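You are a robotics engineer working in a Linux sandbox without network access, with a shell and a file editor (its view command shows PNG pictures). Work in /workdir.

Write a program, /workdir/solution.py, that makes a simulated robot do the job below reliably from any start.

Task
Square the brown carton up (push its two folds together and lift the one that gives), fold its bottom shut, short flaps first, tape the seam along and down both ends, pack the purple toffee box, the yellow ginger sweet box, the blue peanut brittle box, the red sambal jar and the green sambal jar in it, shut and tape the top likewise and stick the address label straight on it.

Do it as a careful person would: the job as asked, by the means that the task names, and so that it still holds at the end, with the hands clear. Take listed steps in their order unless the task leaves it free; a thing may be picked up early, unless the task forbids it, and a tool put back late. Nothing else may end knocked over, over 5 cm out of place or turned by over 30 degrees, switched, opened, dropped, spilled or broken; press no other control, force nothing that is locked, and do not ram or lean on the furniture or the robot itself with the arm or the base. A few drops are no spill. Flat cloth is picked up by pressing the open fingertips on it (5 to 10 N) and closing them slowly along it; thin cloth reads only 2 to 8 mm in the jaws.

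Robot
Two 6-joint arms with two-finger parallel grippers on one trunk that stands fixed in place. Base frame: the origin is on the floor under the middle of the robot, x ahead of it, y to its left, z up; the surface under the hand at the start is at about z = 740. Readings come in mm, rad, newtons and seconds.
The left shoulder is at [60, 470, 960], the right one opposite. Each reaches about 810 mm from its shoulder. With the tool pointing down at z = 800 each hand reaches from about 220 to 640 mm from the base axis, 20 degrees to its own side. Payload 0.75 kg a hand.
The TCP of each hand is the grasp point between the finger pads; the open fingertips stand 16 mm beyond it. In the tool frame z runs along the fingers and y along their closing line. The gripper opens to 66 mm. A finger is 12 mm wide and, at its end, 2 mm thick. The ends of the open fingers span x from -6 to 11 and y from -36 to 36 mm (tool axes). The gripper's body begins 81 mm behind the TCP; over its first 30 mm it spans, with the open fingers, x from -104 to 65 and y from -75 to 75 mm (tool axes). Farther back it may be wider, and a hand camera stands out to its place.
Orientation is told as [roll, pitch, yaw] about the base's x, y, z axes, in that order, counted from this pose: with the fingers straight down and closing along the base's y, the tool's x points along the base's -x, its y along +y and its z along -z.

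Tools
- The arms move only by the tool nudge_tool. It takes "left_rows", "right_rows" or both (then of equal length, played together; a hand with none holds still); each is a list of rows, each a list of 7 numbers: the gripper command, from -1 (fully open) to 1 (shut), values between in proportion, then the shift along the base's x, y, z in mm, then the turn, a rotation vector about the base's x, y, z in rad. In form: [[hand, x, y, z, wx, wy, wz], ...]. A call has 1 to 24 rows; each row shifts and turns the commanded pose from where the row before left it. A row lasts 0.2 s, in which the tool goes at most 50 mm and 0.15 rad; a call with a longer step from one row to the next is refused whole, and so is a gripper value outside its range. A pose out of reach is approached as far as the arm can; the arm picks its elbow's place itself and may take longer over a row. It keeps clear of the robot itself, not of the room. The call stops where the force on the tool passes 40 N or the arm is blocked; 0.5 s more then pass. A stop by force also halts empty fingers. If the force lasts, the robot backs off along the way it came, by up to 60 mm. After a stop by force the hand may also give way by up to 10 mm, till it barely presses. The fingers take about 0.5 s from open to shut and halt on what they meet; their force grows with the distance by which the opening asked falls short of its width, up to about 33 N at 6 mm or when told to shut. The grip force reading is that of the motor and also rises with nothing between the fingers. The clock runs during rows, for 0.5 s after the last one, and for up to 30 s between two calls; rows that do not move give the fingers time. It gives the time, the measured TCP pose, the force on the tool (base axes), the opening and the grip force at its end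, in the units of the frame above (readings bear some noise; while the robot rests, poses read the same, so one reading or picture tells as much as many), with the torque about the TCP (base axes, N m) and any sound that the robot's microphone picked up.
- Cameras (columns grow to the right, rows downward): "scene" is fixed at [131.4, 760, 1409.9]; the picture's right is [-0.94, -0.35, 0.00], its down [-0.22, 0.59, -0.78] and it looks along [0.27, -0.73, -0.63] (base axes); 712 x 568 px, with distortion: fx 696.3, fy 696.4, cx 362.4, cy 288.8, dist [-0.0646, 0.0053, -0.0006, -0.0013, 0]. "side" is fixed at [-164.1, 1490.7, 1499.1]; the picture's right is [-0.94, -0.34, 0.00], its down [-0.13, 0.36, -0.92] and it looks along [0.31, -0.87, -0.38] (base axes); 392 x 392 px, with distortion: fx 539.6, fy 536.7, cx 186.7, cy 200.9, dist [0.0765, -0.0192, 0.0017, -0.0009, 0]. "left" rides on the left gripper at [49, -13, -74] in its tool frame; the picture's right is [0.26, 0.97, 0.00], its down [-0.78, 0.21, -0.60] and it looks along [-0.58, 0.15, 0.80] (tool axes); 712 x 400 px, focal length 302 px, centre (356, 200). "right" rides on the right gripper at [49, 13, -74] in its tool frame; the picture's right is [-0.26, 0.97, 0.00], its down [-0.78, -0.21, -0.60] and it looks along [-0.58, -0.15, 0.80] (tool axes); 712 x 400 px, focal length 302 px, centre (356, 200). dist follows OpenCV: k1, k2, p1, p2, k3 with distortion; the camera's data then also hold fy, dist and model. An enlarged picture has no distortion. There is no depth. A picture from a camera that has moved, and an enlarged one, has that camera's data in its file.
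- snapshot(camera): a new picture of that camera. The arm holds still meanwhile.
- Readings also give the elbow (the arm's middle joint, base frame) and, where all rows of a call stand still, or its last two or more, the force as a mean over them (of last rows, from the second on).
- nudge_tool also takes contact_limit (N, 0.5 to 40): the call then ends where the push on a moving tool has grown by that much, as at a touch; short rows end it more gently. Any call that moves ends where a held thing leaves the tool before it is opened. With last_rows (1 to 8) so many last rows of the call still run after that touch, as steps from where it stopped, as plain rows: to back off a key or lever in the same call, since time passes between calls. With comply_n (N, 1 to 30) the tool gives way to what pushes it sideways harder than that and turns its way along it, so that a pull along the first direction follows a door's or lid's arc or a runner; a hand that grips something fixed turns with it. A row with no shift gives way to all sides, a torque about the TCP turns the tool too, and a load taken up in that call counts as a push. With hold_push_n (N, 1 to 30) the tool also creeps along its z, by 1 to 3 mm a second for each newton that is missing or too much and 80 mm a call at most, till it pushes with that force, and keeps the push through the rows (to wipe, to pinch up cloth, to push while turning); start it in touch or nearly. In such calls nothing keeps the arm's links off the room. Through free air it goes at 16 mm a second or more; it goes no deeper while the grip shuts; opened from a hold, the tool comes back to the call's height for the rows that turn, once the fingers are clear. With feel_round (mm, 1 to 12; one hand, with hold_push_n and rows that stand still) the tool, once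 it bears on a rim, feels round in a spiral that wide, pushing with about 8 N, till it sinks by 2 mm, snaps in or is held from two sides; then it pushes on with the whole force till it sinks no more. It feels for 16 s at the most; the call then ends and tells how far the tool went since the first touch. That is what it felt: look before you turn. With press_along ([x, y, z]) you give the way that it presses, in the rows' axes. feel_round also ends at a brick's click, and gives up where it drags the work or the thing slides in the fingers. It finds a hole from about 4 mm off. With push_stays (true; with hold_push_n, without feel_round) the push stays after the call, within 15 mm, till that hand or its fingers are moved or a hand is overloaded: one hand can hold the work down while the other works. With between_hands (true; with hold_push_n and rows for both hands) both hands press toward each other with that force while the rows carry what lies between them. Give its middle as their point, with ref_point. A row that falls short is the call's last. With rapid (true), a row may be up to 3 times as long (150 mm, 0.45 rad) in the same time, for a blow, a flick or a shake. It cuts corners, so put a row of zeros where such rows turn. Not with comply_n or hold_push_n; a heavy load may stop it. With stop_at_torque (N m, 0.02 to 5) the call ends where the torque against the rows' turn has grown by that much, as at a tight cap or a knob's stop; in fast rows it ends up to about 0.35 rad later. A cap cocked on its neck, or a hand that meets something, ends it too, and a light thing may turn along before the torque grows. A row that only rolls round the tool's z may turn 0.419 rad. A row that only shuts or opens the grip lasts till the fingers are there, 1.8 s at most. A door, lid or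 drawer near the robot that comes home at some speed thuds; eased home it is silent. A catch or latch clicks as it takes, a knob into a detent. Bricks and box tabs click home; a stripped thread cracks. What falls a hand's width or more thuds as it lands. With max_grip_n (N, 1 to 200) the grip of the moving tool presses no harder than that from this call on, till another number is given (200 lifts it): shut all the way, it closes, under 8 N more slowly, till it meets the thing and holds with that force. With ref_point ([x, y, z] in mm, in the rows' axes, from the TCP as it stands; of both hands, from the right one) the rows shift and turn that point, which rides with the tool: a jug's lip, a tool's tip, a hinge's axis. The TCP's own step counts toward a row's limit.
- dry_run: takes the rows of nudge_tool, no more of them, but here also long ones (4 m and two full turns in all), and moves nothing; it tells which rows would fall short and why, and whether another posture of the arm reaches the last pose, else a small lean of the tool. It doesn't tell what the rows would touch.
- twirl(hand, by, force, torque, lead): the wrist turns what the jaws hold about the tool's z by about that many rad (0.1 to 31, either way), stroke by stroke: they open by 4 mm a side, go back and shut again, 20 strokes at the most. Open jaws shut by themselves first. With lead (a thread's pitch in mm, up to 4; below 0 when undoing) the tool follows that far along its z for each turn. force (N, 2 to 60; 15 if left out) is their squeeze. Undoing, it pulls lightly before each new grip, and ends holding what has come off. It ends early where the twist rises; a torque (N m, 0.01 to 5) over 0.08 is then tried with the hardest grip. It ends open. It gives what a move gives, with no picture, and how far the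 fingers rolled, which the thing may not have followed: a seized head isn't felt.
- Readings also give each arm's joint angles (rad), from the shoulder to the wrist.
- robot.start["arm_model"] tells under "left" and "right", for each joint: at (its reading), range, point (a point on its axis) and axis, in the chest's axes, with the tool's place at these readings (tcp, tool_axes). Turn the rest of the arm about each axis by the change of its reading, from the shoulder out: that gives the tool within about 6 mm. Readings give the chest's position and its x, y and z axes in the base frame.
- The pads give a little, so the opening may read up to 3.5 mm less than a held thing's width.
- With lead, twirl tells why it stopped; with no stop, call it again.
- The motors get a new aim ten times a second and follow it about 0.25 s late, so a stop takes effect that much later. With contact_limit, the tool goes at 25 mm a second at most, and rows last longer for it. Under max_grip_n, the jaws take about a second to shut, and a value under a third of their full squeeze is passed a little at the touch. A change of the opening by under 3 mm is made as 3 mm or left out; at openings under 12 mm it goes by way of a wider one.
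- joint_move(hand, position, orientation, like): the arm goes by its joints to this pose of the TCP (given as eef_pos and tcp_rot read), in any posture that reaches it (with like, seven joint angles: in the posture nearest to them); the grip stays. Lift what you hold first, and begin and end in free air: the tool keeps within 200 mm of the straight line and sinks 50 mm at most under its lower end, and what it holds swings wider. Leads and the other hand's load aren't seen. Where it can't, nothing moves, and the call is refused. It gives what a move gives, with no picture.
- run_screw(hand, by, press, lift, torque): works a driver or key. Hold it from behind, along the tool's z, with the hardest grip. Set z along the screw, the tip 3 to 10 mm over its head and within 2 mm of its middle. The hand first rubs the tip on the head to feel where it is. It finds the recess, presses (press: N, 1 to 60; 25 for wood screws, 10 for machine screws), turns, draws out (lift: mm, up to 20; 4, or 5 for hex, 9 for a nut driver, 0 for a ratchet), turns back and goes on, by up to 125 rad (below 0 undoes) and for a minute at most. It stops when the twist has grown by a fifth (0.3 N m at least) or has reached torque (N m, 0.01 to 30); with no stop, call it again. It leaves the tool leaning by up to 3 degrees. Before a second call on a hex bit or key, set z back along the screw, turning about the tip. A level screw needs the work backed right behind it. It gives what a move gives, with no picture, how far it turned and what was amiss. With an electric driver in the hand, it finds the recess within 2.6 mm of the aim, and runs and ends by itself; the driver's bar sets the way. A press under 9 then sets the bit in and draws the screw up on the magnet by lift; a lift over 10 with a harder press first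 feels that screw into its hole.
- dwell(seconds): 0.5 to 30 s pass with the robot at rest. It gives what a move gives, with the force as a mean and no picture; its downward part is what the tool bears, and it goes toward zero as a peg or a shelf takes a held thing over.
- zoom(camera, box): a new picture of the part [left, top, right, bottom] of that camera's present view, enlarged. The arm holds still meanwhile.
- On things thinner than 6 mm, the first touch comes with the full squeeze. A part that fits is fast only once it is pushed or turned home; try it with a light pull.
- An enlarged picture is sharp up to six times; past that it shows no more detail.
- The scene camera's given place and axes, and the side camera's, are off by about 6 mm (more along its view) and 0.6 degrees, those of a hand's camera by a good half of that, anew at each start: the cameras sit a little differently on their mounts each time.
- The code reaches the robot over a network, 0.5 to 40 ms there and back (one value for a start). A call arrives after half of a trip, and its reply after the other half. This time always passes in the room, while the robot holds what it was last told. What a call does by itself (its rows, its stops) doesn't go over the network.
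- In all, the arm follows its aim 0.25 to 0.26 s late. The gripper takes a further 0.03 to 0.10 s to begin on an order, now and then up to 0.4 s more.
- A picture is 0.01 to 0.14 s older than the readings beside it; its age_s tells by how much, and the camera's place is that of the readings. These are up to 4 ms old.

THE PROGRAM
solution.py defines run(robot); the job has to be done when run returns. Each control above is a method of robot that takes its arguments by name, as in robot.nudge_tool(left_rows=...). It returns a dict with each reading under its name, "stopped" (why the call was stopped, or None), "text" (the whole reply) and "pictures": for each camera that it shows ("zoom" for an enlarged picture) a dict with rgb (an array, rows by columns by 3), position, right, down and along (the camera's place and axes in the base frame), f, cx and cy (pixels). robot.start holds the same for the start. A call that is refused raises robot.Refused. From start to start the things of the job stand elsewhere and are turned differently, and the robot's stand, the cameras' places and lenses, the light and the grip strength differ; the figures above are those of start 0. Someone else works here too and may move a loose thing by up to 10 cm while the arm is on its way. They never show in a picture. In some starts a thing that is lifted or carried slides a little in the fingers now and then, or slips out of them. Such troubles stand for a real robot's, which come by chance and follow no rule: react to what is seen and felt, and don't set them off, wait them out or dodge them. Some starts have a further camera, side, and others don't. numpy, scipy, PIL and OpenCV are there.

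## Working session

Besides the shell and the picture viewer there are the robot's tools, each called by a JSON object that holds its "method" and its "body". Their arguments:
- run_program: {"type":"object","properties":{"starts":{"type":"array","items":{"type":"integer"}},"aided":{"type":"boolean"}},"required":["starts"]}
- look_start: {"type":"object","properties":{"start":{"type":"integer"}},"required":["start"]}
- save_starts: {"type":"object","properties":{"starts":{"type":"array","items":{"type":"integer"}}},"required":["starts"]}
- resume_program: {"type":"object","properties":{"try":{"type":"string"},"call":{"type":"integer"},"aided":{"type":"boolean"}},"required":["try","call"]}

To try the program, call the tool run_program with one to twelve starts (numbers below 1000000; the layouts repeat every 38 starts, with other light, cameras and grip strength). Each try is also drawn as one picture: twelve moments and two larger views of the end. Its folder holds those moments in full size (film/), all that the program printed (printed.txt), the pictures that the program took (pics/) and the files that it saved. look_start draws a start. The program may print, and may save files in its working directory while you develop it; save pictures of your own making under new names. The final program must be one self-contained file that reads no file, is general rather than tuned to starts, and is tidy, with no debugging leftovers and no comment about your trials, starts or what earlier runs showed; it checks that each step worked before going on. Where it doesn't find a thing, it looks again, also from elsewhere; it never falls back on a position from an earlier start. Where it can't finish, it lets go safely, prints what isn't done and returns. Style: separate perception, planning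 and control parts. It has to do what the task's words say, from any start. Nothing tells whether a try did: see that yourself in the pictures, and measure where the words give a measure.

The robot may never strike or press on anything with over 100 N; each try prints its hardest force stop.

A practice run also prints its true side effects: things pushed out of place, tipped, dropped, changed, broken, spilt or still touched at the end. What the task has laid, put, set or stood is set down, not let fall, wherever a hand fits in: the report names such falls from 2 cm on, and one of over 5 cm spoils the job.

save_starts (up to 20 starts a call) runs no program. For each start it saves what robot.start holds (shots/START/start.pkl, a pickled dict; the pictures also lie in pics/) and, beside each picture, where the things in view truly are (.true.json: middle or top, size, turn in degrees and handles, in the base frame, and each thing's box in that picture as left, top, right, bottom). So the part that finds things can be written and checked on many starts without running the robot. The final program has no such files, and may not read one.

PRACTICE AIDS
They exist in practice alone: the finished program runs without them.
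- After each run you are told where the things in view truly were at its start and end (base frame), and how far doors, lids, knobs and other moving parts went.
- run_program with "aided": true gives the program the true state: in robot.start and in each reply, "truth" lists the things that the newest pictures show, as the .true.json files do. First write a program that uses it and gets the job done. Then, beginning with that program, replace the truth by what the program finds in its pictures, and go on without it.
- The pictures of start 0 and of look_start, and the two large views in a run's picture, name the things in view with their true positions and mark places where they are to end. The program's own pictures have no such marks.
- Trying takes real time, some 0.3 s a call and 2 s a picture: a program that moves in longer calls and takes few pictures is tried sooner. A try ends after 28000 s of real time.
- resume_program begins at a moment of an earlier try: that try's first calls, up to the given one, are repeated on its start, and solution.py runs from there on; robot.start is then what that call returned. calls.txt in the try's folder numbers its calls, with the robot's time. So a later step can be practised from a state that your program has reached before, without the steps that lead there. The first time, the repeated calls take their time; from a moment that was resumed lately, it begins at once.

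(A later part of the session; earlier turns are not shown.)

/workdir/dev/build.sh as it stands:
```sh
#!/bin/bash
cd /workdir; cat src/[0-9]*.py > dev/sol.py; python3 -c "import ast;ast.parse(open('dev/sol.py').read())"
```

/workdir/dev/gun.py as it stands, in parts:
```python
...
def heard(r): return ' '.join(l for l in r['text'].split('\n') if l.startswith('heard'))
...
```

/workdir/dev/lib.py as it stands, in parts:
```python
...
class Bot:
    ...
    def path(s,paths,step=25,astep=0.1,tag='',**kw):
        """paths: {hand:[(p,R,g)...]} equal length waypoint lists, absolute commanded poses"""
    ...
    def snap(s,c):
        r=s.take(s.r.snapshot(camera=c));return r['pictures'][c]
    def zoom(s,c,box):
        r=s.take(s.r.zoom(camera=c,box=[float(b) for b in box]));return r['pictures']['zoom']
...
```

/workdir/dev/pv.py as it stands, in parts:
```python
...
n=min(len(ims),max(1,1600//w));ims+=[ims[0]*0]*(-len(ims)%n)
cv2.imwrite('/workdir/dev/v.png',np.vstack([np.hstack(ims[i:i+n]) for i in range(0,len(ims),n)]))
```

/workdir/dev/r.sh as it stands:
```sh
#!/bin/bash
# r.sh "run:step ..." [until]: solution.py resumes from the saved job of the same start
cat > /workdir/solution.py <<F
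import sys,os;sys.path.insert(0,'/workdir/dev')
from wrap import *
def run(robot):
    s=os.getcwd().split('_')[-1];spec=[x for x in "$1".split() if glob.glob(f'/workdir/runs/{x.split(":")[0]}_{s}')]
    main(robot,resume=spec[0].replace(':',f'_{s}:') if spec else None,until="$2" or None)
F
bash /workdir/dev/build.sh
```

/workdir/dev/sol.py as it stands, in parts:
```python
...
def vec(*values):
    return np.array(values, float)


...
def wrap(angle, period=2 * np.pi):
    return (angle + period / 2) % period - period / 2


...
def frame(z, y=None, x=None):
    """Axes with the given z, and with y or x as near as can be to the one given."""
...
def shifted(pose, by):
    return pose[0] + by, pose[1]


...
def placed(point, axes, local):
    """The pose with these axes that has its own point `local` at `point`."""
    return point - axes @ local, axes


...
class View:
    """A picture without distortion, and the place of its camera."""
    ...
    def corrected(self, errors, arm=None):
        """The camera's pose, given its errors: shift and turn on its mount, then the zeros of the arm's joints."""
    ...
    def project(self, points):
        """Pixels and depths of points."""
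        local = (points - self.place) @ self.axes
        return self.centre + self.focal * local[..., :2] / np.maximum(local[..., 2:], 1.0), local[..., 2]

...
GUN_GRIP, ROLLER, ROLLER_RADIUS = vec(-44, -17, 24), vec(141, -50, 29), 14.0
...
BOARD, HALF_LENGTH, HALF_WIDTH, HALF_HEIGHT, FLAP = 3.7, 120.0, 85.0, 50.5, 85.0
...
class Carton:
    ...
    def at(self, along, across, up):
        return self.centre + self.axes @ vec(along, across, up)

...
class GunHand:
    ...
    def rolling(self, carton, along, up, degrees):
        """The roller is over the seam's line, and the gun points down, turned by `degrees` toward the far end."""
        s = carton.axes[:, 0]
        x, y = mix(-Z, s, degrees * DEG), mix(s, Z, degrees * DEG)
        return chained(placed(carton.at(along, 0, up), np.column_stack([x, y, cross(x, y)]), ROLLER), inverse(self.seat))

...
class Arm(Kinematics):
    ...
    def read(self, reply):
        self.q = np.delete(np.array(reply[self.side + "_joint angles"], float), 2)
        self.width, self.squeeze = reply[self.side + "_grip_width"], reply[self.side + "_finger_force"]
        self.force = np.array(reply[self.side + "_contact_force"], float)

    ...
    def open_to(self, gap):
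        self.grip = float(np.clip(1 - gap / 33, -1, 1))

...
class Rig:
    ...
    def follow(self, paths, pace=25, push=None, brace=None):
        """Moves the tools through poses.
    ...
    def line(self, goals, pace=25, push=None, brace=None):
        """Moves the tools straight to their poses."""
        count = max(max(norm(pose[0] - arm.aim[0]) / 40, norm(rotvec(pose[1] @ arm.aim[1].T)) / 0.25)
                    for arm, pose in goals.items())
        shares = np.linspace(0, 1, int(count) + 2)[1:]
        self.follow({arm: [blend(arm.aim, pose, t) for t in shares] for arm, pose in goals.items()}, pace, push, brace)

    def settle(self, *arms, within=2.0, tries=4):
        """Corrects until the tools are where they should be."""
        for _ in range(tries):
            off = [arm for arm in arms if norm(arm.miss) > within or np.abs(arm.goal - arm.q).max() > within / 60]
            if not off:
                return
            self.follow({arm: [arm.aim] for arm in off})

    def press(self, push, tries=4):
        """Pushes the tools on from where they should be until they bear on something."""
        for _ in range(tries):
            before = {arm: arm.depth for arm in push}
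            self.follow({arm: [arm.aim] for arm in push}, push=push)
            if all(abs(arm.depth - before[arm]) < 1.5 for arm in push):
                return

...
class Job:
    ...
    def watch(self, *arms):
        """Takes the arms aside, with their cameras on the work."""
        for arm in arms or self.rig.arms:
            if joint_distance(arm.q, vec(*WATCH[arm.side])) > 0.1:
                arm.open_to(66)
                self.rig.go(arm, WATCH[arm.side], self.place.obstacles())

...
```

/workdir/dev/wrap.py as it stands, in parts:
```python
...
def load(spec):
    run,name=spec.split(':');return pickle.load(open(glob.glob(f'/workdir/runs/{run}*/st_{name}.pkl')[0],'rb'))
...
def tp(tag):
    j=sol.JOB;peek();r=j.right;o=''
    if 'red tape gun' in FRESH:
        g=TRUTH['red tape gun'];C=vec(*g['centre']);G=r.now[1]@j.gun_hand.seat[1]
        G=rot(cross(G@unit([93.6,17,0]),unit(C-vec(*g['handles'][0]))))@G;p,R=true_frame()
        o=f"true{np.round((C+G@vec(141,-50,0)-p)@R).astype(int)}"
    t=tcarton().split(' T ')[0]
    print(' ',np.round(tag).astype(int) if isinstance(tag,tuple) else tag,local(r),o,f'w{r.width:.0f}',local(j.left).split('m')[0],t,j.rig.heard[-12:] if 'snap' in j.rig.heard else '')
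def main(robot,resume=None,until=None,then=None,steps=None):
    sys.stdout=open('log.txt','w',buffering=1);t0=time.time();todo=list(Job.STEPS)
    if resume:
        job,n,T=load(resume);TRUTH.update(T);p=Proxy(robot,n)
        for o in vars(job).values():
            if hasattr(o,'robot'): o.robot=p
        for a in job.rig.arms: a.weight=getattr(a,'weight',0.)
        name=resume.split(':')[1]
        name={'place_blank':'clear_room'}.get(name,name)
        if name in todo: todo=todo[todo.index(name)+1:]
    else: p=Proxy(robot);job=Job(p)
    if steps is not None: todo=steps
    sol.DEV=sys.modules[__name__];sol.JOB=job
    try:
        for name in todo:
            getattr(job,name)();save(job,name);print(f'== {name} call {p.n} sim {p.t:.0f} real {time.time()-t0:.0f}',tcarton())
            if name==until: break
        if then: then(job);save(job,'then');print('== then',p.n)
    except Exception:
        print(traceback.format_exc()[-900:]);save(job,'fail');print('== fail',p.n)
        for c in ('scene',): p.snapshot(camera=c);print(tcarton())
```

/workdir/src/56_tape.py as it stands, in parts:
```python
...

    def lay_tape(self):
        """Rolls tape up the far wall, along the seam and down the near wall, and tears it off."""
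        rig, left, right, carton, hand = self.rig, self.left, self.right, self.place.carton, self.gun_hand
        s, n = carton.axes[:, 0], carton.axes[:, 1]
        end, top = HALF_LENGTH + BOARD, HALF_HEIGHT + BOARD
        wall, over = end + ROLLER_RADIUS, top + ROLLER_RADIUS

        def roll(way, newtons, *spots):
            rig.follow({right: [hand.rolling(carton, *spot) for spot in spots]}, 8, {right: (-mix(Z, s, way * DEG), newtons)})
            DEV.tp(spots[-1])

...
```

```bash
cd /workdir; python3 - <<'E'
import json,glob
for t in json.load(open('shots/26/pics/000_scene.true.json'))['things']: print(t)
E
cat runs/076_start26/printed.txt | tail -20; cat dev/scan_tape.py | head -30
```

```text
{'name': 'brown carton', 'centre': [465.0, 85.0, 742.0], 'size': [240.0, 101.0, 4.0], 'yaw': -90.0, 'tilt': 0, 'foot_top_z': [740.0, 743.0], 'box': [320, 290, 433, 355]}
{'name': 'purple toffee box', 'centre': [489.0, 298.0, 756.0], 'size': [105.0, 48.0, 32.0], 'yaw': -166.0, 'tilt': 0, 'foot_top_z': [740.0, 772.0], 'box': [258, 340, 343, 393]}
{'name': 'brown carton inside', 'top': [420.0, 85.0, 828.0], 'size': [228.0, 158.0], 'yaw': -90.0}
{'name': 'yellow ginger sweet box', 'centre': [442.0, 471.0, 755.0], 'size': [85.0, 50.0, 30.0], 'yaw': 134.0, 'tilt': 0, 'foot_top_z': [740.0, 770.0], 'box': [227, 427, 282, 505]}
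{'name': 'blue peanut brittle box', 'centre': [679.0, 365.0, 757.0], 'size': [95.0, 45.0, 35.0], 'yaw': 179.0, 'tilt': 0, 'foot_top_z': [740.0, 775.0], 'box': [124, 321, 199, 379]}
{'name': 'red sambal jar', 'centre': [332.0, 299.0, 770.0], 'size': [51.0, 51.0, 60.0], 'yaw': 37.0, 'tilt': 0, 'foot_top_z': [740.0, 800.0], 'box': [383, 368, 425, 428]}
{'name': 'green sambal jar', 'centre': [319.0, 446.0, 770.0], 'size': [51.0, 51.0, 60.0], 'yaw': -176.0, 'tilt': 0, 'foot_top_z': [740.0, 800.0], 'box': [332, 447, 378, 516]}
{'name': 'address label', 'centre': [685.0, -250.0, 815.0], 'size': [76.0, 114.0, 0.0], 'yaw': -90.0, 'tilt': 0, 'foot_top_z': [814.0, 816.0], 'box': [343, 143, 402, 167]}
{'name': 'brown carton back bottom flap', 'centre': [371.0, -85.0, 752.0], 'handles': [[336.0, -124.0, 752.0]], 'moves': 'turns', 'axis': [0.0, -1.0, 0.0], 'pivot': [414.0, -85.0, 752.0], 'now': 0.0, 'shut_open': [90.0, 0.0], 'box': [432, 225, 530, 305]}
{'name': 'brown carton front bottom flap', 'centre': [371.0, 85.0, 742.0], 'handles': [[336.0, 124.0, 742.0]], 'moves': 'turns', 'axis': [0.0, 1.0, 0.0], 'pivot': [414.0, 85.0, 742.0], 'now': 0.0, 'shut_open': [90.0, 0.0], 'box': [383, 287, 496, 373]}
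{'name': 'brown carton left bottom flap', 'centre': [375.0, 120.0, 749.0], 'handles': [[340.0, 93.0, 750.0]], 'moves': 'turns', 'axis': [0.0, -1.0, 0.03], 'pivot': [418.0, 120.0, 749.0], 'now': 0.0, 'shut_open': [90.0, 0.0], 'box': [380, 289, 479, 370]}
{'name': 'brown carton back wall', 'centre': [465.0, -85.0, 752.0], 'moves': 'turns', 'axis': [-1.0, 0.0, 0.0], 'pivot': [465.0, -205.0, 750.0], 'now': 178.0, 'shut_open': [90.0, 0.0], 'box': [374, 211, 486, 290]}
{'name': 'brown carton left wall', 'centre': [465.0, 120.0, 749.0], 'moves': 'turns', 'axis': [-1.0, 0.0, 0.0], 'pivot': [465.0, 35.0, 750.0], 'now': 2.0, 'shut_open': [90.0, 0.0], 'box': [322, 272, 429, 351]}
{'name': 'brown carton back top flap', 'centre': [559.0, -85.0, 752.0], 'handles': [[594.0, -85.0, 752.0]], 'moves': 'turns', 'axis': [0.0, 1.0, 0.0], 'pivot': [516.0, -85.0, 752.0], 'now': 0.0, 'shut_open': [90.0, 0.0], 'box': [331, 201, 434, 271]}
{'name': 'brown carton front top flap', 'centre': [559.0, 85.0, 742.0], 'handles': [[594.0, 85.0, 742.0]], 'moves': 'turns', 'axis': [0.0, -1.0, 0.0], 'pivot': [516.0, 85.0, 742.0], 'now': 0.0, 'shut_open': [90.0, 0.0], 'box': [274, 259, 374, 331]}
{'name': 'brown carton left top flap', 'centre': [555.0, 120.0, 749.0], 'handles': [[590.0, 120.0, 749.0]], 'moves': 'turns', 'axis': [0.0, 1.0, -0.03], 'pivot': [512.0, 120.0, 749.0], 'now': 0.0, 'shut_open': [90.0, 0.0], 'box': [276, 259, 376, 330]}
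import sys;sys.path.insert(0,'/workdir/dev')
from sol import *
np.set_printoptions(precision=2,suppress=True,linewidth=170)
arm=Arm('right');arm.width=22
ROLLER=vec(141,-50,0)
def tool(P,phi,s,be):
    gx=mix(-Z,s,phi*DEG);gy=mix(s,Z,phi*DEG);G=np.column_stack([gx,gy,np.cross(gx,gy)])
    T=frame(vec(np.sin(be*DEG),0,-np.cos(be*DEG)),y=-Y)
    return P+G@(vec(-44,-17,-5)-ROLLER),G@T
KEY=[(160,-50,-18),(133,-50,-18),(133,0,-15),(115,13,-5),(60,13,8),(0,13,20),(-60,13,32),(-115,13,48),(-133,-5,55),(-133,-50,55),(-170,-60,55)]
def rate(x,y,yaw,top,be,show=False):
    s=heading(yaw*DEG);q=None;worst=[9,9,0,999]
    for a,z,ph in KEY:
        pose=tool(vec(x,y,top)+s*a+Z*z,ph,s,be)
        so=arm.solutions(pose)
        if not so: return None
        q=so[0];r=norm(pose[0]-pose[1][:,2]*WRIST-arm.shoulder)
        c=arm_clearance(arm,q,STAND)
        if show: print(a,z,ph,(q/DEG).round(),round(r),round(c))
        worst=[min(worst[0],joint_margin(q)),min(worst[1],q[4]),max(worst[2],r),min(worst[3],c)]
    return worst
if __name__=='__main__':
  for be in (35,46):
    print('beta',be)
    for x in (380,420):
      for y in (-100,-40,20,80):
        o=''
        for yaw in (-50,-40,-30,-20,-10,0):
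            w=[rate(x,y,yaw,t,be) for t in (930,848)]
            o+=' |'+(f'{min(w[0][0],w[1][0]):5.2f} {min(w[0][1],w[1][1]):4.2f} {max(w[0][2],w[1][2]):3.0f} {min(w[0][3],w[1][3]):3.0f}' if all(w) else ' '*18)
```

View /workdir/runs/076_start26/film.png

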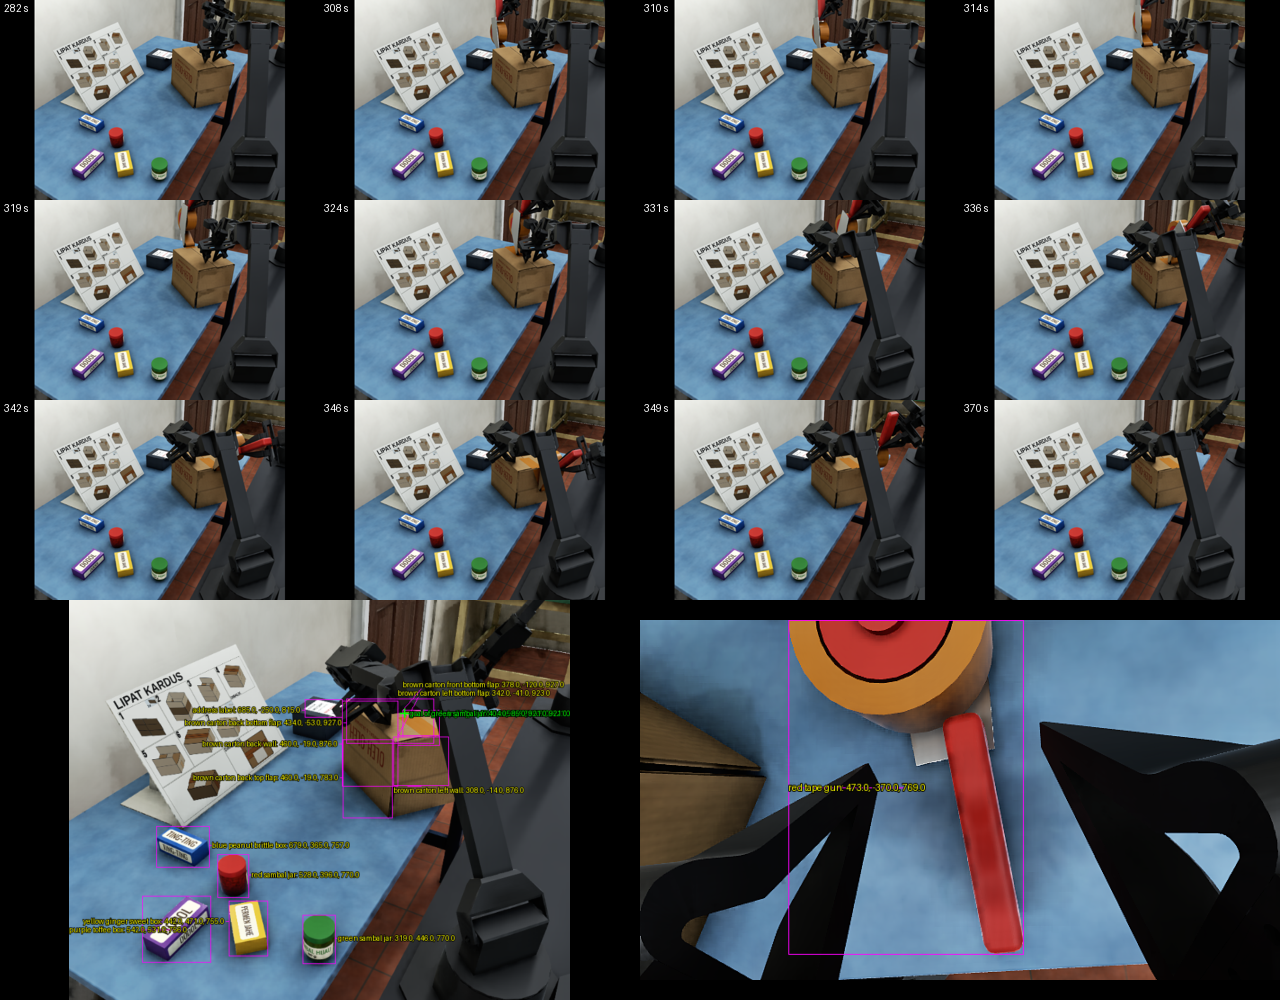

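```bash
cd /workdir; cat > solution.py <<'F'
import sys,os;sys.path.insert(0,'/workdir/dev')
from wrap import *
def then(j):
    rig=j.rig;c=j.place.carton
    rig.line({j.left:shifted(j.left.aim,Z*60)})
    j.watch()
    r=rig.robot
    r.zoom(camera='scene',box=[370,100,560,290]);r.snapshot(camera='left');r.snapshot(camera='right')
def run(robot):
    main(robot,resume='076_start26:put_gun_back',then=then,steps=[])
F
```

```text
(no output)
```

{"method": "resume_program", "body": {"try": "076_start26", "call": 302, "aided": true}}

```text
start 26: the program ran to its end; ended at 381 s after 7 calls; force stops 0; side effects: none; picture: runs/077_start26/film.png
truly, at the start (base frame, mm): brown carton middle [465.0, 85.0, 742.0], turned -90.0 degrees; purple toffee box middle [489.0, 298.0, 756.0], turned -166.0 degrees; brown carton inside top [420.0, 85.0, 828.0], turned -90.0 degrees; yellow ginger sweet box middle [442.0, 471.0, 755.0], turned 134.0 degrees; blue peanut brittle box middle [679.0, 365.0, 757.0], turned 179.0 degrees; red sambal jar middle [332.0, 299.0, 770.0], turned 37.0 degrees; green sambal jar middle [319.0, 446.0, 770.0], turned -176.0 degrees; address label middle [685.0, -250.0, 815.0], turned -90.0 degrees; brown carton back bottom flap middle [371.0, -85.0, 752.0], turned to 0.0 degrees (shut 90.0, open 0.0); brown carton front bottom flap middle [371.0, 85.0, 742.0], turned to 0.0 degrees (shut 90.0, open 0.0); brown carton left bottom flap middle [375.0, 120.0, 749.0], turned to 0.0 degrees (shut 90.0, open 0.0); brown carton back wall middle [465.0, -85.0, 752.0], turned to 178.0 degrees (shut 90.0, open 0.0); brown carton left wall middle [465.0, 120.0, 749.0], turned to 2.0 degrees (shut 90.0, open 0.0); brown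 carton back top flap middle [559.0, -85.0, 752.0], turned to 0.0 degrees (shut 90.0, open 0.0); brown carton front top flap middle [559.0, 85.0, 742.0], turned to 0.0 degrees (shut 90.0, open 0.0); brown carton left top flap middle [555.0, 120.0, 749.0], turned to 0.0 degrees (shut 90.0, open 0.0)
truly, at the end (base frame, mm): brown carton middle [352.0, -153.0, 876.0], turned -36.0 degrees; purple toffee box middle [542.0, 531.0, 756.0], turned -90.0 degrees; brown carton inside top [404.0, -83.0, 921.0], turned -36.0 degrees; yellow ginger sweet box middle [442.0, 471.0, 755.0], turned 134.0 degrees; blue peanut brittle box middle [679.0, 365.0, 757.0], turned 179.0 degrees; red sambal jar middle [528.0, 396.0, 770.0], turned 15.0 degrees; green sambal jar middle [319.0, 446.0, 770.0], turned -176.0 degrees; address label middle [685.0, -250.0, 815.0], turned -90.0 degrees; red tape gun middle [473.0, -370.0, 769.0], turned 2.0 degrees; brown carton front bottom flap middle [378.0, -118.0, 927.0], turned to 90.2 degrees (shut 90.0, open 0.0); brown carton right bottom flap middle [470.0, -130.0, 923.0], turned to 90.4 degrees (shut 90.0, open 0.0); brown carton right wall middle [504.0, -157.0, 876.0], turned to 88.1 degrees (shut 90.0, open 0.0)
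truly, parts that move: brown carton back bottom flap turns from 90 (shut) to 0 (open) degrees: 0 at the start, 0 to 90.3 on the way, 90.3 at the end; brown carton front bottom flap turns from 90 (shut) to 0 (open) degrees: 0 at the start, 0 to 90.3 on the way, 90.2 at the end; brown carton left bottom flap turns from 90 (shut) to 0 (open) degrees: 0 at the start, 0 to 90.9 on the way, 90.9 at the end; brown carton back wall turns from 90 (shut) to 0 (open) degrees: 178 at the start, 91.9 to 178 on the way, 91.9 at the end; brown carton left wall turns from 90 (shut) to 0 (open) degrees: 2 at the start, 2 to 88.2 on the way, 88.1 at the end; brown carton back top flap turns from 90 (shut) to 0 (open) degrees: 0 at the start, -1.4 to 0.1 on the way, 0.1 at the end; brown carton front top flap turns from 90 (shut) to 0 (open) degrees: 0 at the start, 0 to 0 on the way, 0 at the end; brown carton left top flap turns from 90 (shut) to 0 (open) degrees: 0 at the start, 0 to 0 on the way, -0 at the end
```

```bash
cd /workdir; ls runs/077_start26/pics; cat > dev/last.py <<'E'
"""last.py run n [w]: montage of the last n pictures of any source"""
import sys,glob,cv2,numpy as np
run,n=sys.argv[1],int(sys.argv[2]);w=int(sys.argv[3]) if len(sys.argv)>3 else 520
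f=sorted(glob.glob(f'/workdir/runs/{run}*/pics/*.png'),key=lambda p:(p.split('/')[-3],int(p.split('/')[-1].split('_')[0])))
if len(sys.argv)>4: f=[x for x in f if any(k in x for k in sys.argv[4].split(','))]
ims=[]
for x in f[-n:]:
    im=cv2.imread(x);h=w*3//4;k=min(w/im.shape[1],h/im.shape[0]);im=cv2.resize(im,None,fx=k,fy=k,interpolation=cv2.INTER_AREA if k<1 else cv2.INTER_CUBIC)
    o=np.zeros((h,w,3),np.uint8);o[:im.shape[0],:im.shape[1]]=im[:h,:w];cv2.putText(o,x.split('/')[-1][:-4],(4,14),0,.5,(0,255,255),1);ims.append(o)
n=min(len(ims),max(1,1600//w));ims+=[ims[0]*0]*(-len(ims)%n)
cv2.imwrite('/workdir/dev/v.png',np.vstack([np.hstack(ims[i:i+n]) for i in range(0,len(ims),n)]))
E
python3 dev/last.py 077 3
```

```text
351_zoom.json
351_zoom.png
352_left.json
352_left.png
353_right.json
353_right.png
```

View /workdir/dev/v.png

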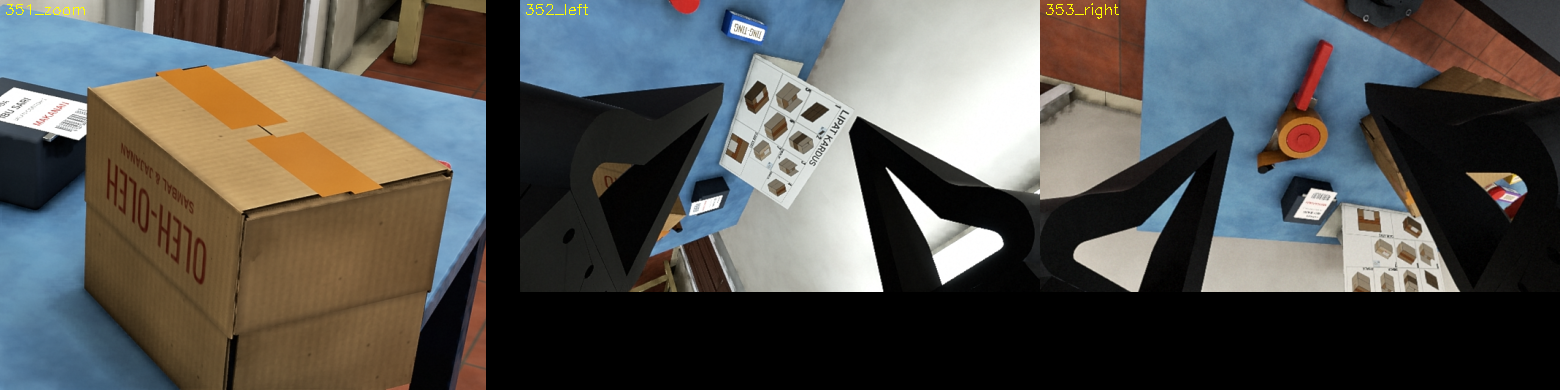

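```bash
cd /workdir; grep -l snap runs/*/log.txt runs/*/printed.txt 2>/dev/null | tr '\n' ' '; grep -n "def " dev/steps.py | tr '\n' ' '; awk '/def tape/,/^def [a-su-z]/' dev/steps.py | head -90
```

```text
runs/050_start3/log.txt runs/053_start3/log.txt runs/054_start3/log.txt runs/055_start3/log.txt runs/075_start26/log.txt runs/076_start26/log.txt 2:def th_true(b): 7:def square(b,top=144,shift=100,el=50,P0=25): 27:    def ang(): d=tip()-H;return np.arctan2(d@Z,d@u)/D 28:    def step(dt,P,dirn,e=None,s2=None): 41:    def log(): print(f"{ang():.0f} r{np.linalg.norm(tip()-H):.0f} F{b.F(h)@u:.0f},{b.F(h)[2]:.0f} L{ltip()-L0} {b.F('left')[2]:.0f}",th_true(b)) 
```

```bash
cd /workdir; for r in 053 054 055; do echo "## $r"; grep -n -B14 -A2 snap runs/${r}_start3/log.txt | cut -c1-170 | tail -34; done; sed -n 1,60p runs/055_start3/solution.py | cut -c1-200
```

```text
## 053
1-(145, 15, -20) roller true [146.7   8.3  15.1] read [140.6   2.4  32.1] gx [-15.7   1.9 -55.1] F [ 1.9  3.3 -4.5] w 21.8 True 128.0 92 q [ 18.7  15.9  79.1  39.6  55.6 
2-(105, 25, -20) roller true [138.2  10.9  21.2] read [123.9   3.   39.9] gx [-11.6   3.  -56. ] F [ 5.3  3.2 -2.7] w 22.1 True 121.0 93 q [ 21.9  12.6  81.6  36.   52.5 
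3-['heard: rip']
4-(105, 45, -20) roller true [137.4   5.6  33.6] read [123.2  -0.6  52.5] gx [-12.    1.8 -56. ] F [ 3.7  0.8 -5.7] w 22.1 True 124.0 92 q [ 21.9  12.5  79.2  34.4  55.2 
5-(85, 40, -10) roller true [130.6  15.8  57.5] read [111.7   9.1  69.9] gx [ -0.2   3.7 -57.2] F [5.6 4.1 2.4] w 22.4 True 42.0 94 q [ 31.4   7.7  79.6  18.2  50.  -15.1
6-['heard: rip']
7-(40, 40, 10) roller true [44.2  4.2 69.9] read [35.   2.8 70.1] gx [ 14.6   0.6 -55.4] F [ 0.  -2.  -3.3] w 21.8 True -42.0 90 q [ 56.4   7.9  77.1 -18.4  53.3  12.1]
8- t=379.6 | l p=[308.7  19.8 945.7] dp=[ -1.9   5.4 -24.9] dR=[2.5 1.5 0.2] F=[ 1.  -3.3  3.5] w=66.0/0
9- t=381.3 | l p=[378.2  54.  942.6] dp=[ -5.9   8.5 -24.5] dR=[ 3.6  1.6 -0.9] F=[-2.4  2.8  0.9] w=0.0/20
10- t=384.9 | l p=[387.4  44.6 941.7] dp=[ 3.4 10.4 -9.7] dR=[ 2.   0.9 -0.4] F=[-3.4  5.1 11.6] w=0.0/20 | r p=[ 397.5  -55.2 1133.5] dp=[1.3 3.  4.6] dR=[-0.3 -0.5  1.5
11-(-30, 40, 35) roller true [-33.9   6.9  74.7] read [-36.9   1.6  65.4] gx [ 36.6   2.4 -44. ] F [ 2.3 -2.1 -6.1] w 21.8 True -42.0 90 q [ 81.2  27.2  56.8 -49.2  74.9 
12:['heard: snap']
13-(-100, 40, 55) roller true [-96.2  -4.6  68.3] read [-97.   -6.2  55.8] gx [ 48.8   4.6 -29.6] F [-1.2  1.7 -3.4] w 21.8 True -41.0 91 q [ 93.7  55.2  21.7 -64.5  92.4
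## 054
15-137,44,-25 rd [124.9   0.3  43.2] F [ 3.4  0.5 -5.4] bias [-0.1  1.2 17. ] dz 15 w 22.4  
16-137,54,-25 rd [124.7   1.2  54.9] F [ 3.3  0.3 -5.1] bias [-0.1  0.5 16.5] dz 15 w 22.4 heard: rip 
17-134,62,-22 rd [117.5   3.1  65.6] F [ 1.2 -0.5 -5. ] bias [-0.1 -1.4 14.3] dz 15 w 22.4  
18-126,68,-18 rd [119.5   3.7  62.5] F [ 1.4  4.3 -1.2] bias [-0.1 -3.6 14.3] dz 19 w 22.1  
19-112,67,-12 rd [119.6   2.2  58.5] F [ 2.9  3.9 -1.2] bias [-4.7 -4.9 14.3] dz 22 w 21.8  
20-    true [129.6   6.1  58.8] [ -5.7   3.  -56.9]
21-   carton [303.0, -93.0, 876.0] -46.0 90 wall 90 bot LRFB 91 92 84 90 top 1 ?~ -1~ ?~
22-95,67,-8 rd [114.6   0.9  56.4] F [ 5.2  3.6 -0.9] bias [-12.7  -5.5  14.3] dz 25 w 22.1  
23-75,67,-8 rd [96.2  4.5 57.9] F [6.8 4.6 1. ] bias [-20.7  -8.2  14.3] dz 26 w 24.1  
24-55,67,-8 rd [90.5  5.  56.6] F [9.4 6.  0.9] bias [-28.7 -11.2  14.3] dz 28 w 24.8  
25-35,67,-8 rd [68.   5.  56.9] F [11.4  5.6  1.7] bias [-36.7 -14.2  14.3] dz 28 w 28.4  
26- t=399.6 | l p=[411.4  17.9 959.1] dp=[ 4.3 -4.6 49.6] dR=[-0.8  0.2  0.9] F=[ 5.6 -8.9 19.1] w=0.0/20 | r p=[ 403.3  -82.3 1126.7] dp=[3.7 1.7 3.5] dR=[-0.3 -0.9  0.6
27-10,67,0 rd [ -2.5 -12.1  52.1] F [ 5.9 -4.4 -4.3] bias [-29.2  -6.9  14.3] dz 34 w 22.1  
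28--15,67,5 rd [-25.9  -4.7  46.9] F [ 2.6 -4.2 -4.1] bias [-22.6  -4.1  14.3] dz 39 w 23.1  
29:-40,67,10 rd [-65.   -4.2  41.4] F [ 1.6 -3.9 -5.9] bias [-14.6  -1.6  14.3] dz 45 w 21.8 heard: snap 
30--65,67,15 rd [-82.3  -2.5  35.4] F [ 2.  -3.  -6.1] bias [-6.6 -0.1 14.3] dz 45 w 21.8  
31--90,67,22 rd [-99.4   1.3  35.7] F [ 3.4 -3.1 -5.8] bias [-1.  -0.8 14.3] dz 45 w 21.8  
## 055
1-TEST -15 -48
2-137,-15,-25 rd [117.4   0.7 -16.2] F [ 6.7  2.5 -3.3] bias [-0.2 -2.4  8.1] dz 15 w 23.4  
3-137,11,-25 rd [116.6  -0.5   7.8] F [ 5.4  1.  -6.1] bias [-0.2  0.9 16.9] dz 15 w 23.1  
4-160,11,-25 rd [159.1   0.9  27.4] F [-0.4 -3.6 -5.2] bias [0.4 0.4 8.9] dz 15 w 22.1 heard: rip 
5:200,70,-25 rd [197.2   2.9  79.4] F [-2.1 -3.9 -7. ] bias [ 2.1 -1.3  3.3] dz 15 w 22.1 heard: snap 
6-TEST -3 -48
7-137,-3,-25 rd [117.5   1.6  -4.1] F [ 7.2  1.8 -3.3] bias [-0.4 -2.6  7.7] dz 15 w 23.4  
8-137,23,-25 rd [116.7   0.1  23.3] F [ 4.8  0.2 -6.6] bias [-0.4  0.7 15. ] dz 15 w 23.1 heard: rip 
9:220,140,-10 rd [222.4   4.1 144.2] F [-0.8 -2.6 -5. ] bias [ 0.  -3.5  0. ] dz 15 w 21.8 heard: snap 
10-TEST -3 -32
11-137,-3,-25 rd [129.1   0.7  -4.2] F [ 6.2  3.2 -3.9] bias [-0.8 -2.   8.1] dz 15 w 22.4  
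12-137,23,-25 rd [126.9  -0.7  20.9] F [ 3.7  1.3 -6.3] bias [-0.8  1.4 15.4] dz 15 w 22.1  
13-160,23,-25 rd [158.8   0.   39. ] F [-1.9 -3.7 -6.9] bias [-0.1  1.4  7.4] dz 15 w 21.8 heard: rip 
14:220,140,-10 rd [220.6   4.4 143.5] F [-2.  -5.1 -6.8] bias [ 0.8 -3.8  0.2] dz 15 w 21.8 heard: snap 
15-TEST 8 -18
16-137,8,-25 rd [134.2  -0.7   7.6] F [ 3.9  3.9 -4.8] bias [-1.1 -2.1  7.9] dz 15 w 21.8 heard: rip 
17-137,8,-25 rd [134.1  -0.3   6.8] F [ 4.9  4.1 -3.3] bias [-1.1 -1.9  8.6] dz 15 w 21.8  
18-137,34,-25 rd [132.8  -0.3  33.5] F [ 2.8 -0.9 -5.6] bias [-1.1  0.9 12.6] dz 15 w 21.8  
19:200,70,-25 rd [199.    2.7  76.4] F [-2.5 -4.1 -6.8] bias [ 0.7 -1.   1.5] dz 15 w 21.8 heard: snap 
20-TEST 8 -32
21-137,8,-25 rd [128.5   0.2   7. ] F [ 6.4  3.8 -3.6] bias [-0.7 -2.6  8.5] dz 15 w 22.4  
22-137,24,-25 rd [126.8  -1.2  22. ] F [ 4.3 -0.3 -6. ] bias [-0.7  0.4 14.6] dz 15 w 22.4 heard: rip 
23-137,34,-25 rd [126.6  -0.1  34.3] F [ 4.5 -0.6 -5.7] bias [-0.7  0.4 14.4] dz 15 w 22.4  
24-160,34,-25 rd [159.   -0.5  47.9] F [-1.5 -2.4 -5.3] bias [-0.1  0.7  6.4] dz 15 w 21.8 heard: rip 
25:220,140,-10 rd [221.1   4.2 144.6] F [-2.2 -5.3 -6.7] bias [ 0.4 -3.  -0.1] dz 15 w 21.8 heard: snap 
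26-TEST 8 -48
27-137,8,-25 rd [118.    2.4   6.3] F [ 6.7  3.2 -3.3] bias [-0.1 -4.4  8.3] dz 15 w 23.4  
28-137,24,-25 rd [117.5  -2.6  20.8] F [ 5.7 -0.  -6.6] bias [-0.1 -1.  14.6] dz 15 w 23.1 heard: rip 
29-137,34,-25 rd [117.4  -0.8  32.6] F [ 5.3 -1.  -6.7] bias [-0.1 -0.5 15.5] dz 15 w 23.1  
30:220,140,-10 rd [222.8   4.1 145.7] F [-2.  -4.8 -6.5] bias [ 0.3 -3.6 -0.7] dz 15 w 21.8 heard: snap 
import sys;sys.path.insert(0,'/workdir/dev')
from gun import *
def run(robot):
    g=G2(robot,46);b=g.b;M,s,n=g.M,g.s,g.n;st=g.step;g.ot=A(4,5,-19);g.verb=False
    for z0,ds in ((-15,-48),(-3,-48),(-3,-32),(8,-18),(8,-32),(8,-48)):
        print('TEST',z0,ds)
        st(185,z0+10,-25);st(160,z0,-25);st(150,z0,-25);st(148,z0,-25)
        st(137,z0,-25,-15);g.verb=True;st(137,z0,-25,ds)
        for z in (8,16,26): g.verb=z>20;st(137,z0+z,-25,ds)
        g.verb=False;st(160,z0+26,-25);st(200,70,-25);st(220,140,-10);st(220,170,0);b.zoom_at('scene',M+s*120+Z*20,110,g.cam);st(220,100,-25)
```

```bash
cd /workdir; sed -n '244,292p' runs/076_start26/calls.txt | grep -v snapshot | cut -c1-150; python3 - <<'E'
import sys,json;sys.path.insert(0,'dev')
from wrap import *
job,n,T=load('077_start26:then')
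j=json.load(open('runs/077_start26/pics/351_zoom.json'));print(j)
im=cv2.imread('runs/077_start26/pics/351_zoom.png');print(im.shape)
v=View(dict(j,rgb=im[...,::-1]) if 'position' in j else None,'scene');v.place,v.axes=v.corrected(job.eyes.errors['scene'])
c=job.place.carton
S,N=np.meshgrid(np.arange(-140,140,.4),np.arange(-100,100,.4))
P=c.centre+S[...,None]*c.axes[:,0]+N[...,None]*c.axes[:,1]+Z*54.2
px,_=v.project(P);o=cv2.remap(im,px[...,0].astype('f4'),px[...,1].astype('f4'),cv2.INTER_CUBIC)
g=cv2.imread('runs/077_start26/pics/353_right.png')[100:260,280:440];g=cv2.resize(g,(500,500),interpolation=cv2.INTER_CUBIC)
cv2.imwrite('dev/v.png',np.hstack([o,g]))
E
```

```text
245 310.4 s nudge_tool
247 311.8 s nudge_tool
249 313.1 s nudge_tool
251 314.3 s nudge_tool
253 316.8 s nudge_tool
255 317.9 s nudge_tool
257 319.5 s nudge_tool
259 321.8 s nudge_tool
261 323.6 s nudge_tool
263 324.7 s nudge_tool
265 326.6 s nudge_tool
266 327.8 s nudge_tool
267 328.7 s nudge_tool
269 330.9 s nudge_tool
271 333.2 s nudge_tool
273 335.7 s nudge_tool
275 337.8 s nudge_tool
277 340.4 s nudge_tool
279 341.7 s nudge_tool
281 343.4 s nudge_tool
283 344.9 s nudge_tool
285 346.3 s nudge_tool
287 347.8 s nudge_tool
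289 349.2 s nudge_tool
291 350.6 s nudge_tool
{'position': [57.9, 898.9, 1393.1], 'right': [-0.8728, -0.488, 0.0], 'down': [-0.2794, 0.4997, -0.8199], 'along': [0.4001, -0.7156, -0.5725], 'f': 2119.6, 'cx': 47.6, 'cy': 567.0, 'age_s': 0.02}
(571, 712, 3)
```

View /workdir/dev/v.png

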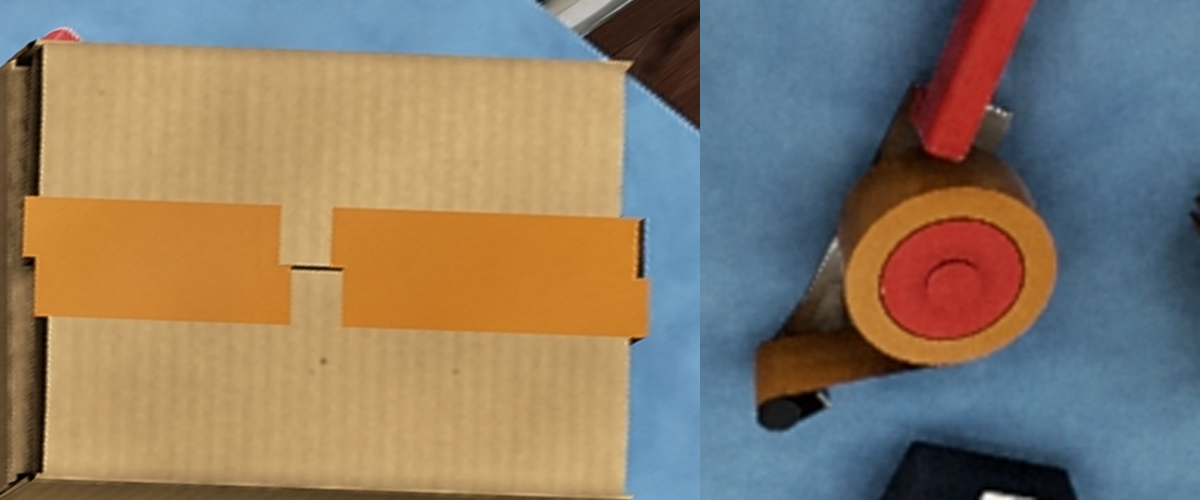

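```bash
cd /workdir; python3 - <<'E'
s=open('src/56_tape.py').read()
a=s.index('    def lay_tape(self):');b=s.index('    STEPS =')
s=s[:a]+'''    def roll(self, face, spots, land=False):
        """Rolls the gun through spots (along, up, tilt) on the far wall (face 1), the top (0) or the near wall (-1)."""
        rig, right, carton = self.rig, self.right, self.place.carton
        into = -carton.axes[:, 0] * face if face else -Z
        poses = [self.gun_hand.rolling(carton, *spot) for spot in spots]
        if land:
            right.depth = 16.0 if face else 6.0
            rig.follow({right: poses[:1]}, 8, {right: (into, 0)})
            DEV.tp('land')
        for pose in poses:
            rig.follow({right: [pose]}, 8, {right: (into, 2.5 if face else 4)})
            DEV.tp(spots[[p is pose for p in poses].index(True)])

    def lay_tape(self):
        """Rolls tape up the far wall, along the seam and down the near wall, and tears it off."""
        rig, left, right, carton, hand = self.rig, self.left, self.right, self.place.carton, self.gun_hand
        s, n = carton.axes[:, 0], carton.axes[:, 1]
        end, top = HALF_LENGTH + BOARD, HALF_HEIGHT + BOARD / 2
        wall, over = end + ROLLER_RADIUS, top + ROLLER_RADIUS

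        def hover(*spots):
            rig.follow({right: [hand.rolling(self.place.carton, *spot) for spot in spots]}, 10)
            DEV.tp(spots[-1])

        def on_top(*stops):
            return [(along, over, np.interp(along, (-112, 25, 110), (44, 12, -4))) for along in stops]

        rig.line({right: hand.rolling(carton, wall + 12, -6, -18)}, 15)
        rig.settle(right, within=3, tries=2)
        DEV.tp('start');DEV.snap('right','left')
        self.roll(1, [(wall, up, -18) for up in (-6, 20, 46)], land=True)
        hover((wall - 4, top, -16), (wall - 6, over + 6, -12), (end - 12, over + 6, -6))
        self.roll(0, on_top(end - 12, 80, 45), land=True)
        DEV.snap('right','left')
        anchor = placed(carton.at(-45, 60, top), frame(-Z - n * 0.85 + s * 0.25, y=n), vec(2.5, 0, 16))
        rig.follow({left: [left.aim]})
        rig.line({left: shifted(left.aim, Z * 25)}, 10)
        DEV.tp('left off')
        left.open_to(0)
        rig.line({left: shifted(anchor, Z * 12)})
        rig.line({left: anchor}, 10)
        rig.press({left: (-Z, 12)}, 2)
        DEV.tp('left on');DEV.snap('right','left')
        self.roll(0, on_top(10, -30, -75, -118))
        DEV.snap('right','left')
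        hover((-end - 4, over + 3, 46), (-wall - 2, over, 48), (-wall - 2, top - 8, 50))
        self.roll(-1, [(-wall, up, 50) for up in (top - 6, 22, 0)], land=True)
        DEV.snap('right','left')
        hover((-155, 0, 48), (-185, 8, 35), (-215, 25, 22), (-235, 55, 12), (-240, 110, 10))

'''+s[b:]
open('src/56_tape.py','w').write(s)
w=open('dev/wrap.py').read()
w=w.replace("def main(robot","def snap(*c):\n    for x in c: sol.JOB.rig.robot.snapshot(camera=x)\ndef main(robot")
w=w.replace("t,j.rig.heard[-12:] if 'snap' in j.rig.heard else '')","t.split(' w')[0],j.rig.heard.replace('heard:',''));j.rig.heard=''")
open('dev/wrap.py','w').write(w)
E
bash dev/r.sh "075:bring_gun" lay_tape
```

```text
Traceback (most recent call last):
  File "<stdin>", line 2, in <module>
ValueError: substring not found
```

{"method": "resume_program", "body": {"try": "075_start26", "call": 238, "aided": true}}

```text
start 26: the program ran to its end; ended at 351 s after 55 calls; force stops 0; side effects: paket back bottom is still touched; paket gun is still touched; picture: runs/078_start26/film.png
truly, at the start (base frame, mm): brown carton middle [465.0, 85.0, 742.0], turned -90.0 degrees; purple toffee box middle [489.0, 298.0, 756.0], turned -166.0 degrees; brown carton inside top [420.0, 85.0, 828.0], turned -90.0 degrees; yellow ginger sweet box middle [442.0, 471.0, 755.0], turned 134.0 degrees; blue peanut brittle box middle [679.0, 365.0, 757.0], turned 179.0 degrees; red sambal jar middle [332.0, 299.0, 770.0], turned 37.0 degrees; green sambal jar middle [319.0, 446.0, 770.0], turned -176.0 degrees; address label middle [685.0, -250.0, 815.0], turned -90.0 degrees; brown carton back bottom flap middle [371.0, -85.0, 752.0], turned to 0.0 degrees (shut 90.0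, open 0.0); brown carton front bottom flap middle [371.0, 85.0, 742.0], turned to 0.0 degrees (shut 90.0, open 0.0); brown carton left bottom flap middle [375.0, 120.0, 749.0], turned to 0.0 degrees (shut 90.0, open 0.0); brown carton back wall middle [465.0, -85.0, 752.0], turned to 178.0 degrees (shut 90.0, open 0.0); brown carton left wall middle [465.0, 120.0, 749.0], turned to 2.0 degrees (shut 90.0, open 0.0); brown carton back top flap middle [559.0, -85.0, 752.0], turned to 0.0 degrees (shut 90.0, open 0.0); brown carton front top flap middle [559.0, 85.0, 742.0], turned to 0.0 degrees (shut 90.0, open 0.0); brown carton left top flap middle [555.0, 120.0, 749.0], turned to 0.0 degrees (shut 90.0, open 0.0)
truly, at the end (base frame, mm): brown carton middle [352.0, -154.0, 876.0], turned -36.0 degrees; purple toffee box middle [542.0, 531.0, 756.0], turned -90.0 degrees; brown carton inside top [403.0, -84.0, 921.0], turned -36.0 degrees; yellow ginger sweet box middle [442.0, 471.0, 755.0], turned 134.0 degrees; blue peanut brittle box middle [679.0, 365.0, 757.0], turned 179.0 degrees; red sambal jar middle [528.0, 396.0, 770.0], turned 15.0 degrees; green sambal jar middle [319.0, 446.0, 770.0], turned -176.0 degrees; address label middle [685.0, -250.0, 815.0], turned -90.0 degrees; brown carton back bottom flap middle [433.0, -52.0, 927.0], turned to 90.3 degrees (shut 90.0, open 0.0); red tape gun middle [232.0, 35.0, 1138.0], turned -65.0 degrees; brown carton back wall middle [459.0, -17.0, 876.0], turned to 92.0 degrees (shut 90.0, open 0.0); brown carton left bottom flap middle [341.0, -40.0, 922.0], turned to 90.9 degrees (shut 90.0, open 0.0); brown carton front bottom flap middle [377.0, -119.0, 927.0], turned to 90.3 degrees (shut 90.0, open 0.0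); brown carton left wall middle [307.0, -13.0, 876.0], turned to 88.0 degrees (shut 90.0, open 0.0); brown carton right bottom flap middle [469.0, -131.0, 923.0], turned to 90.4 degrees (shut 90.0, open 0.0); brown carton back top flap middle [459.0, -17.0, 783.0], turned to 0.4 degrees (shut 90.0, open 0.0)
truly, parts that move: brown carton back bottom flap turns from 90 (shut) to 0 (open) degrees: 0 at the start, 0 to 90.3 on the way, 90.3 at the end; brown carton front bottom flap turns from 90 (shut) to 0 (open) degrees: 0 at the start, 0 to 90.3 on the way, 90.3 at the end; brown carton left bottom flap turns from 90 (shut) to 0 (open) degrees: 0 at the start, 0 to 90.9 on the way, 90.9 at the end; brown carton back wall turns from 90 (shut) to 0 (open) degrees: 178 at the start, 92 to 178 on the way, 92 at the end; brown carton left wall turns from 90 (shut) to 0 (open) degrees: 2 at the start, 2 to 88 on the way, 88 at the end; brown carton back top flap turns from 90 (shut) to 0 (open) degrees: 0 at the start, -1.6 to 0.4 on the way, 0.4 at the end; brown carton front top flap turns from 90 (shut) to 0 (open) degrees: 0 at the start, 0 to 0 on the way, 0 at the end; brown carton left top flap turns from 90 (shut) to 0 (open) degrees: 0 at the start, 0 to 0 on the way, -0 at the end
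```

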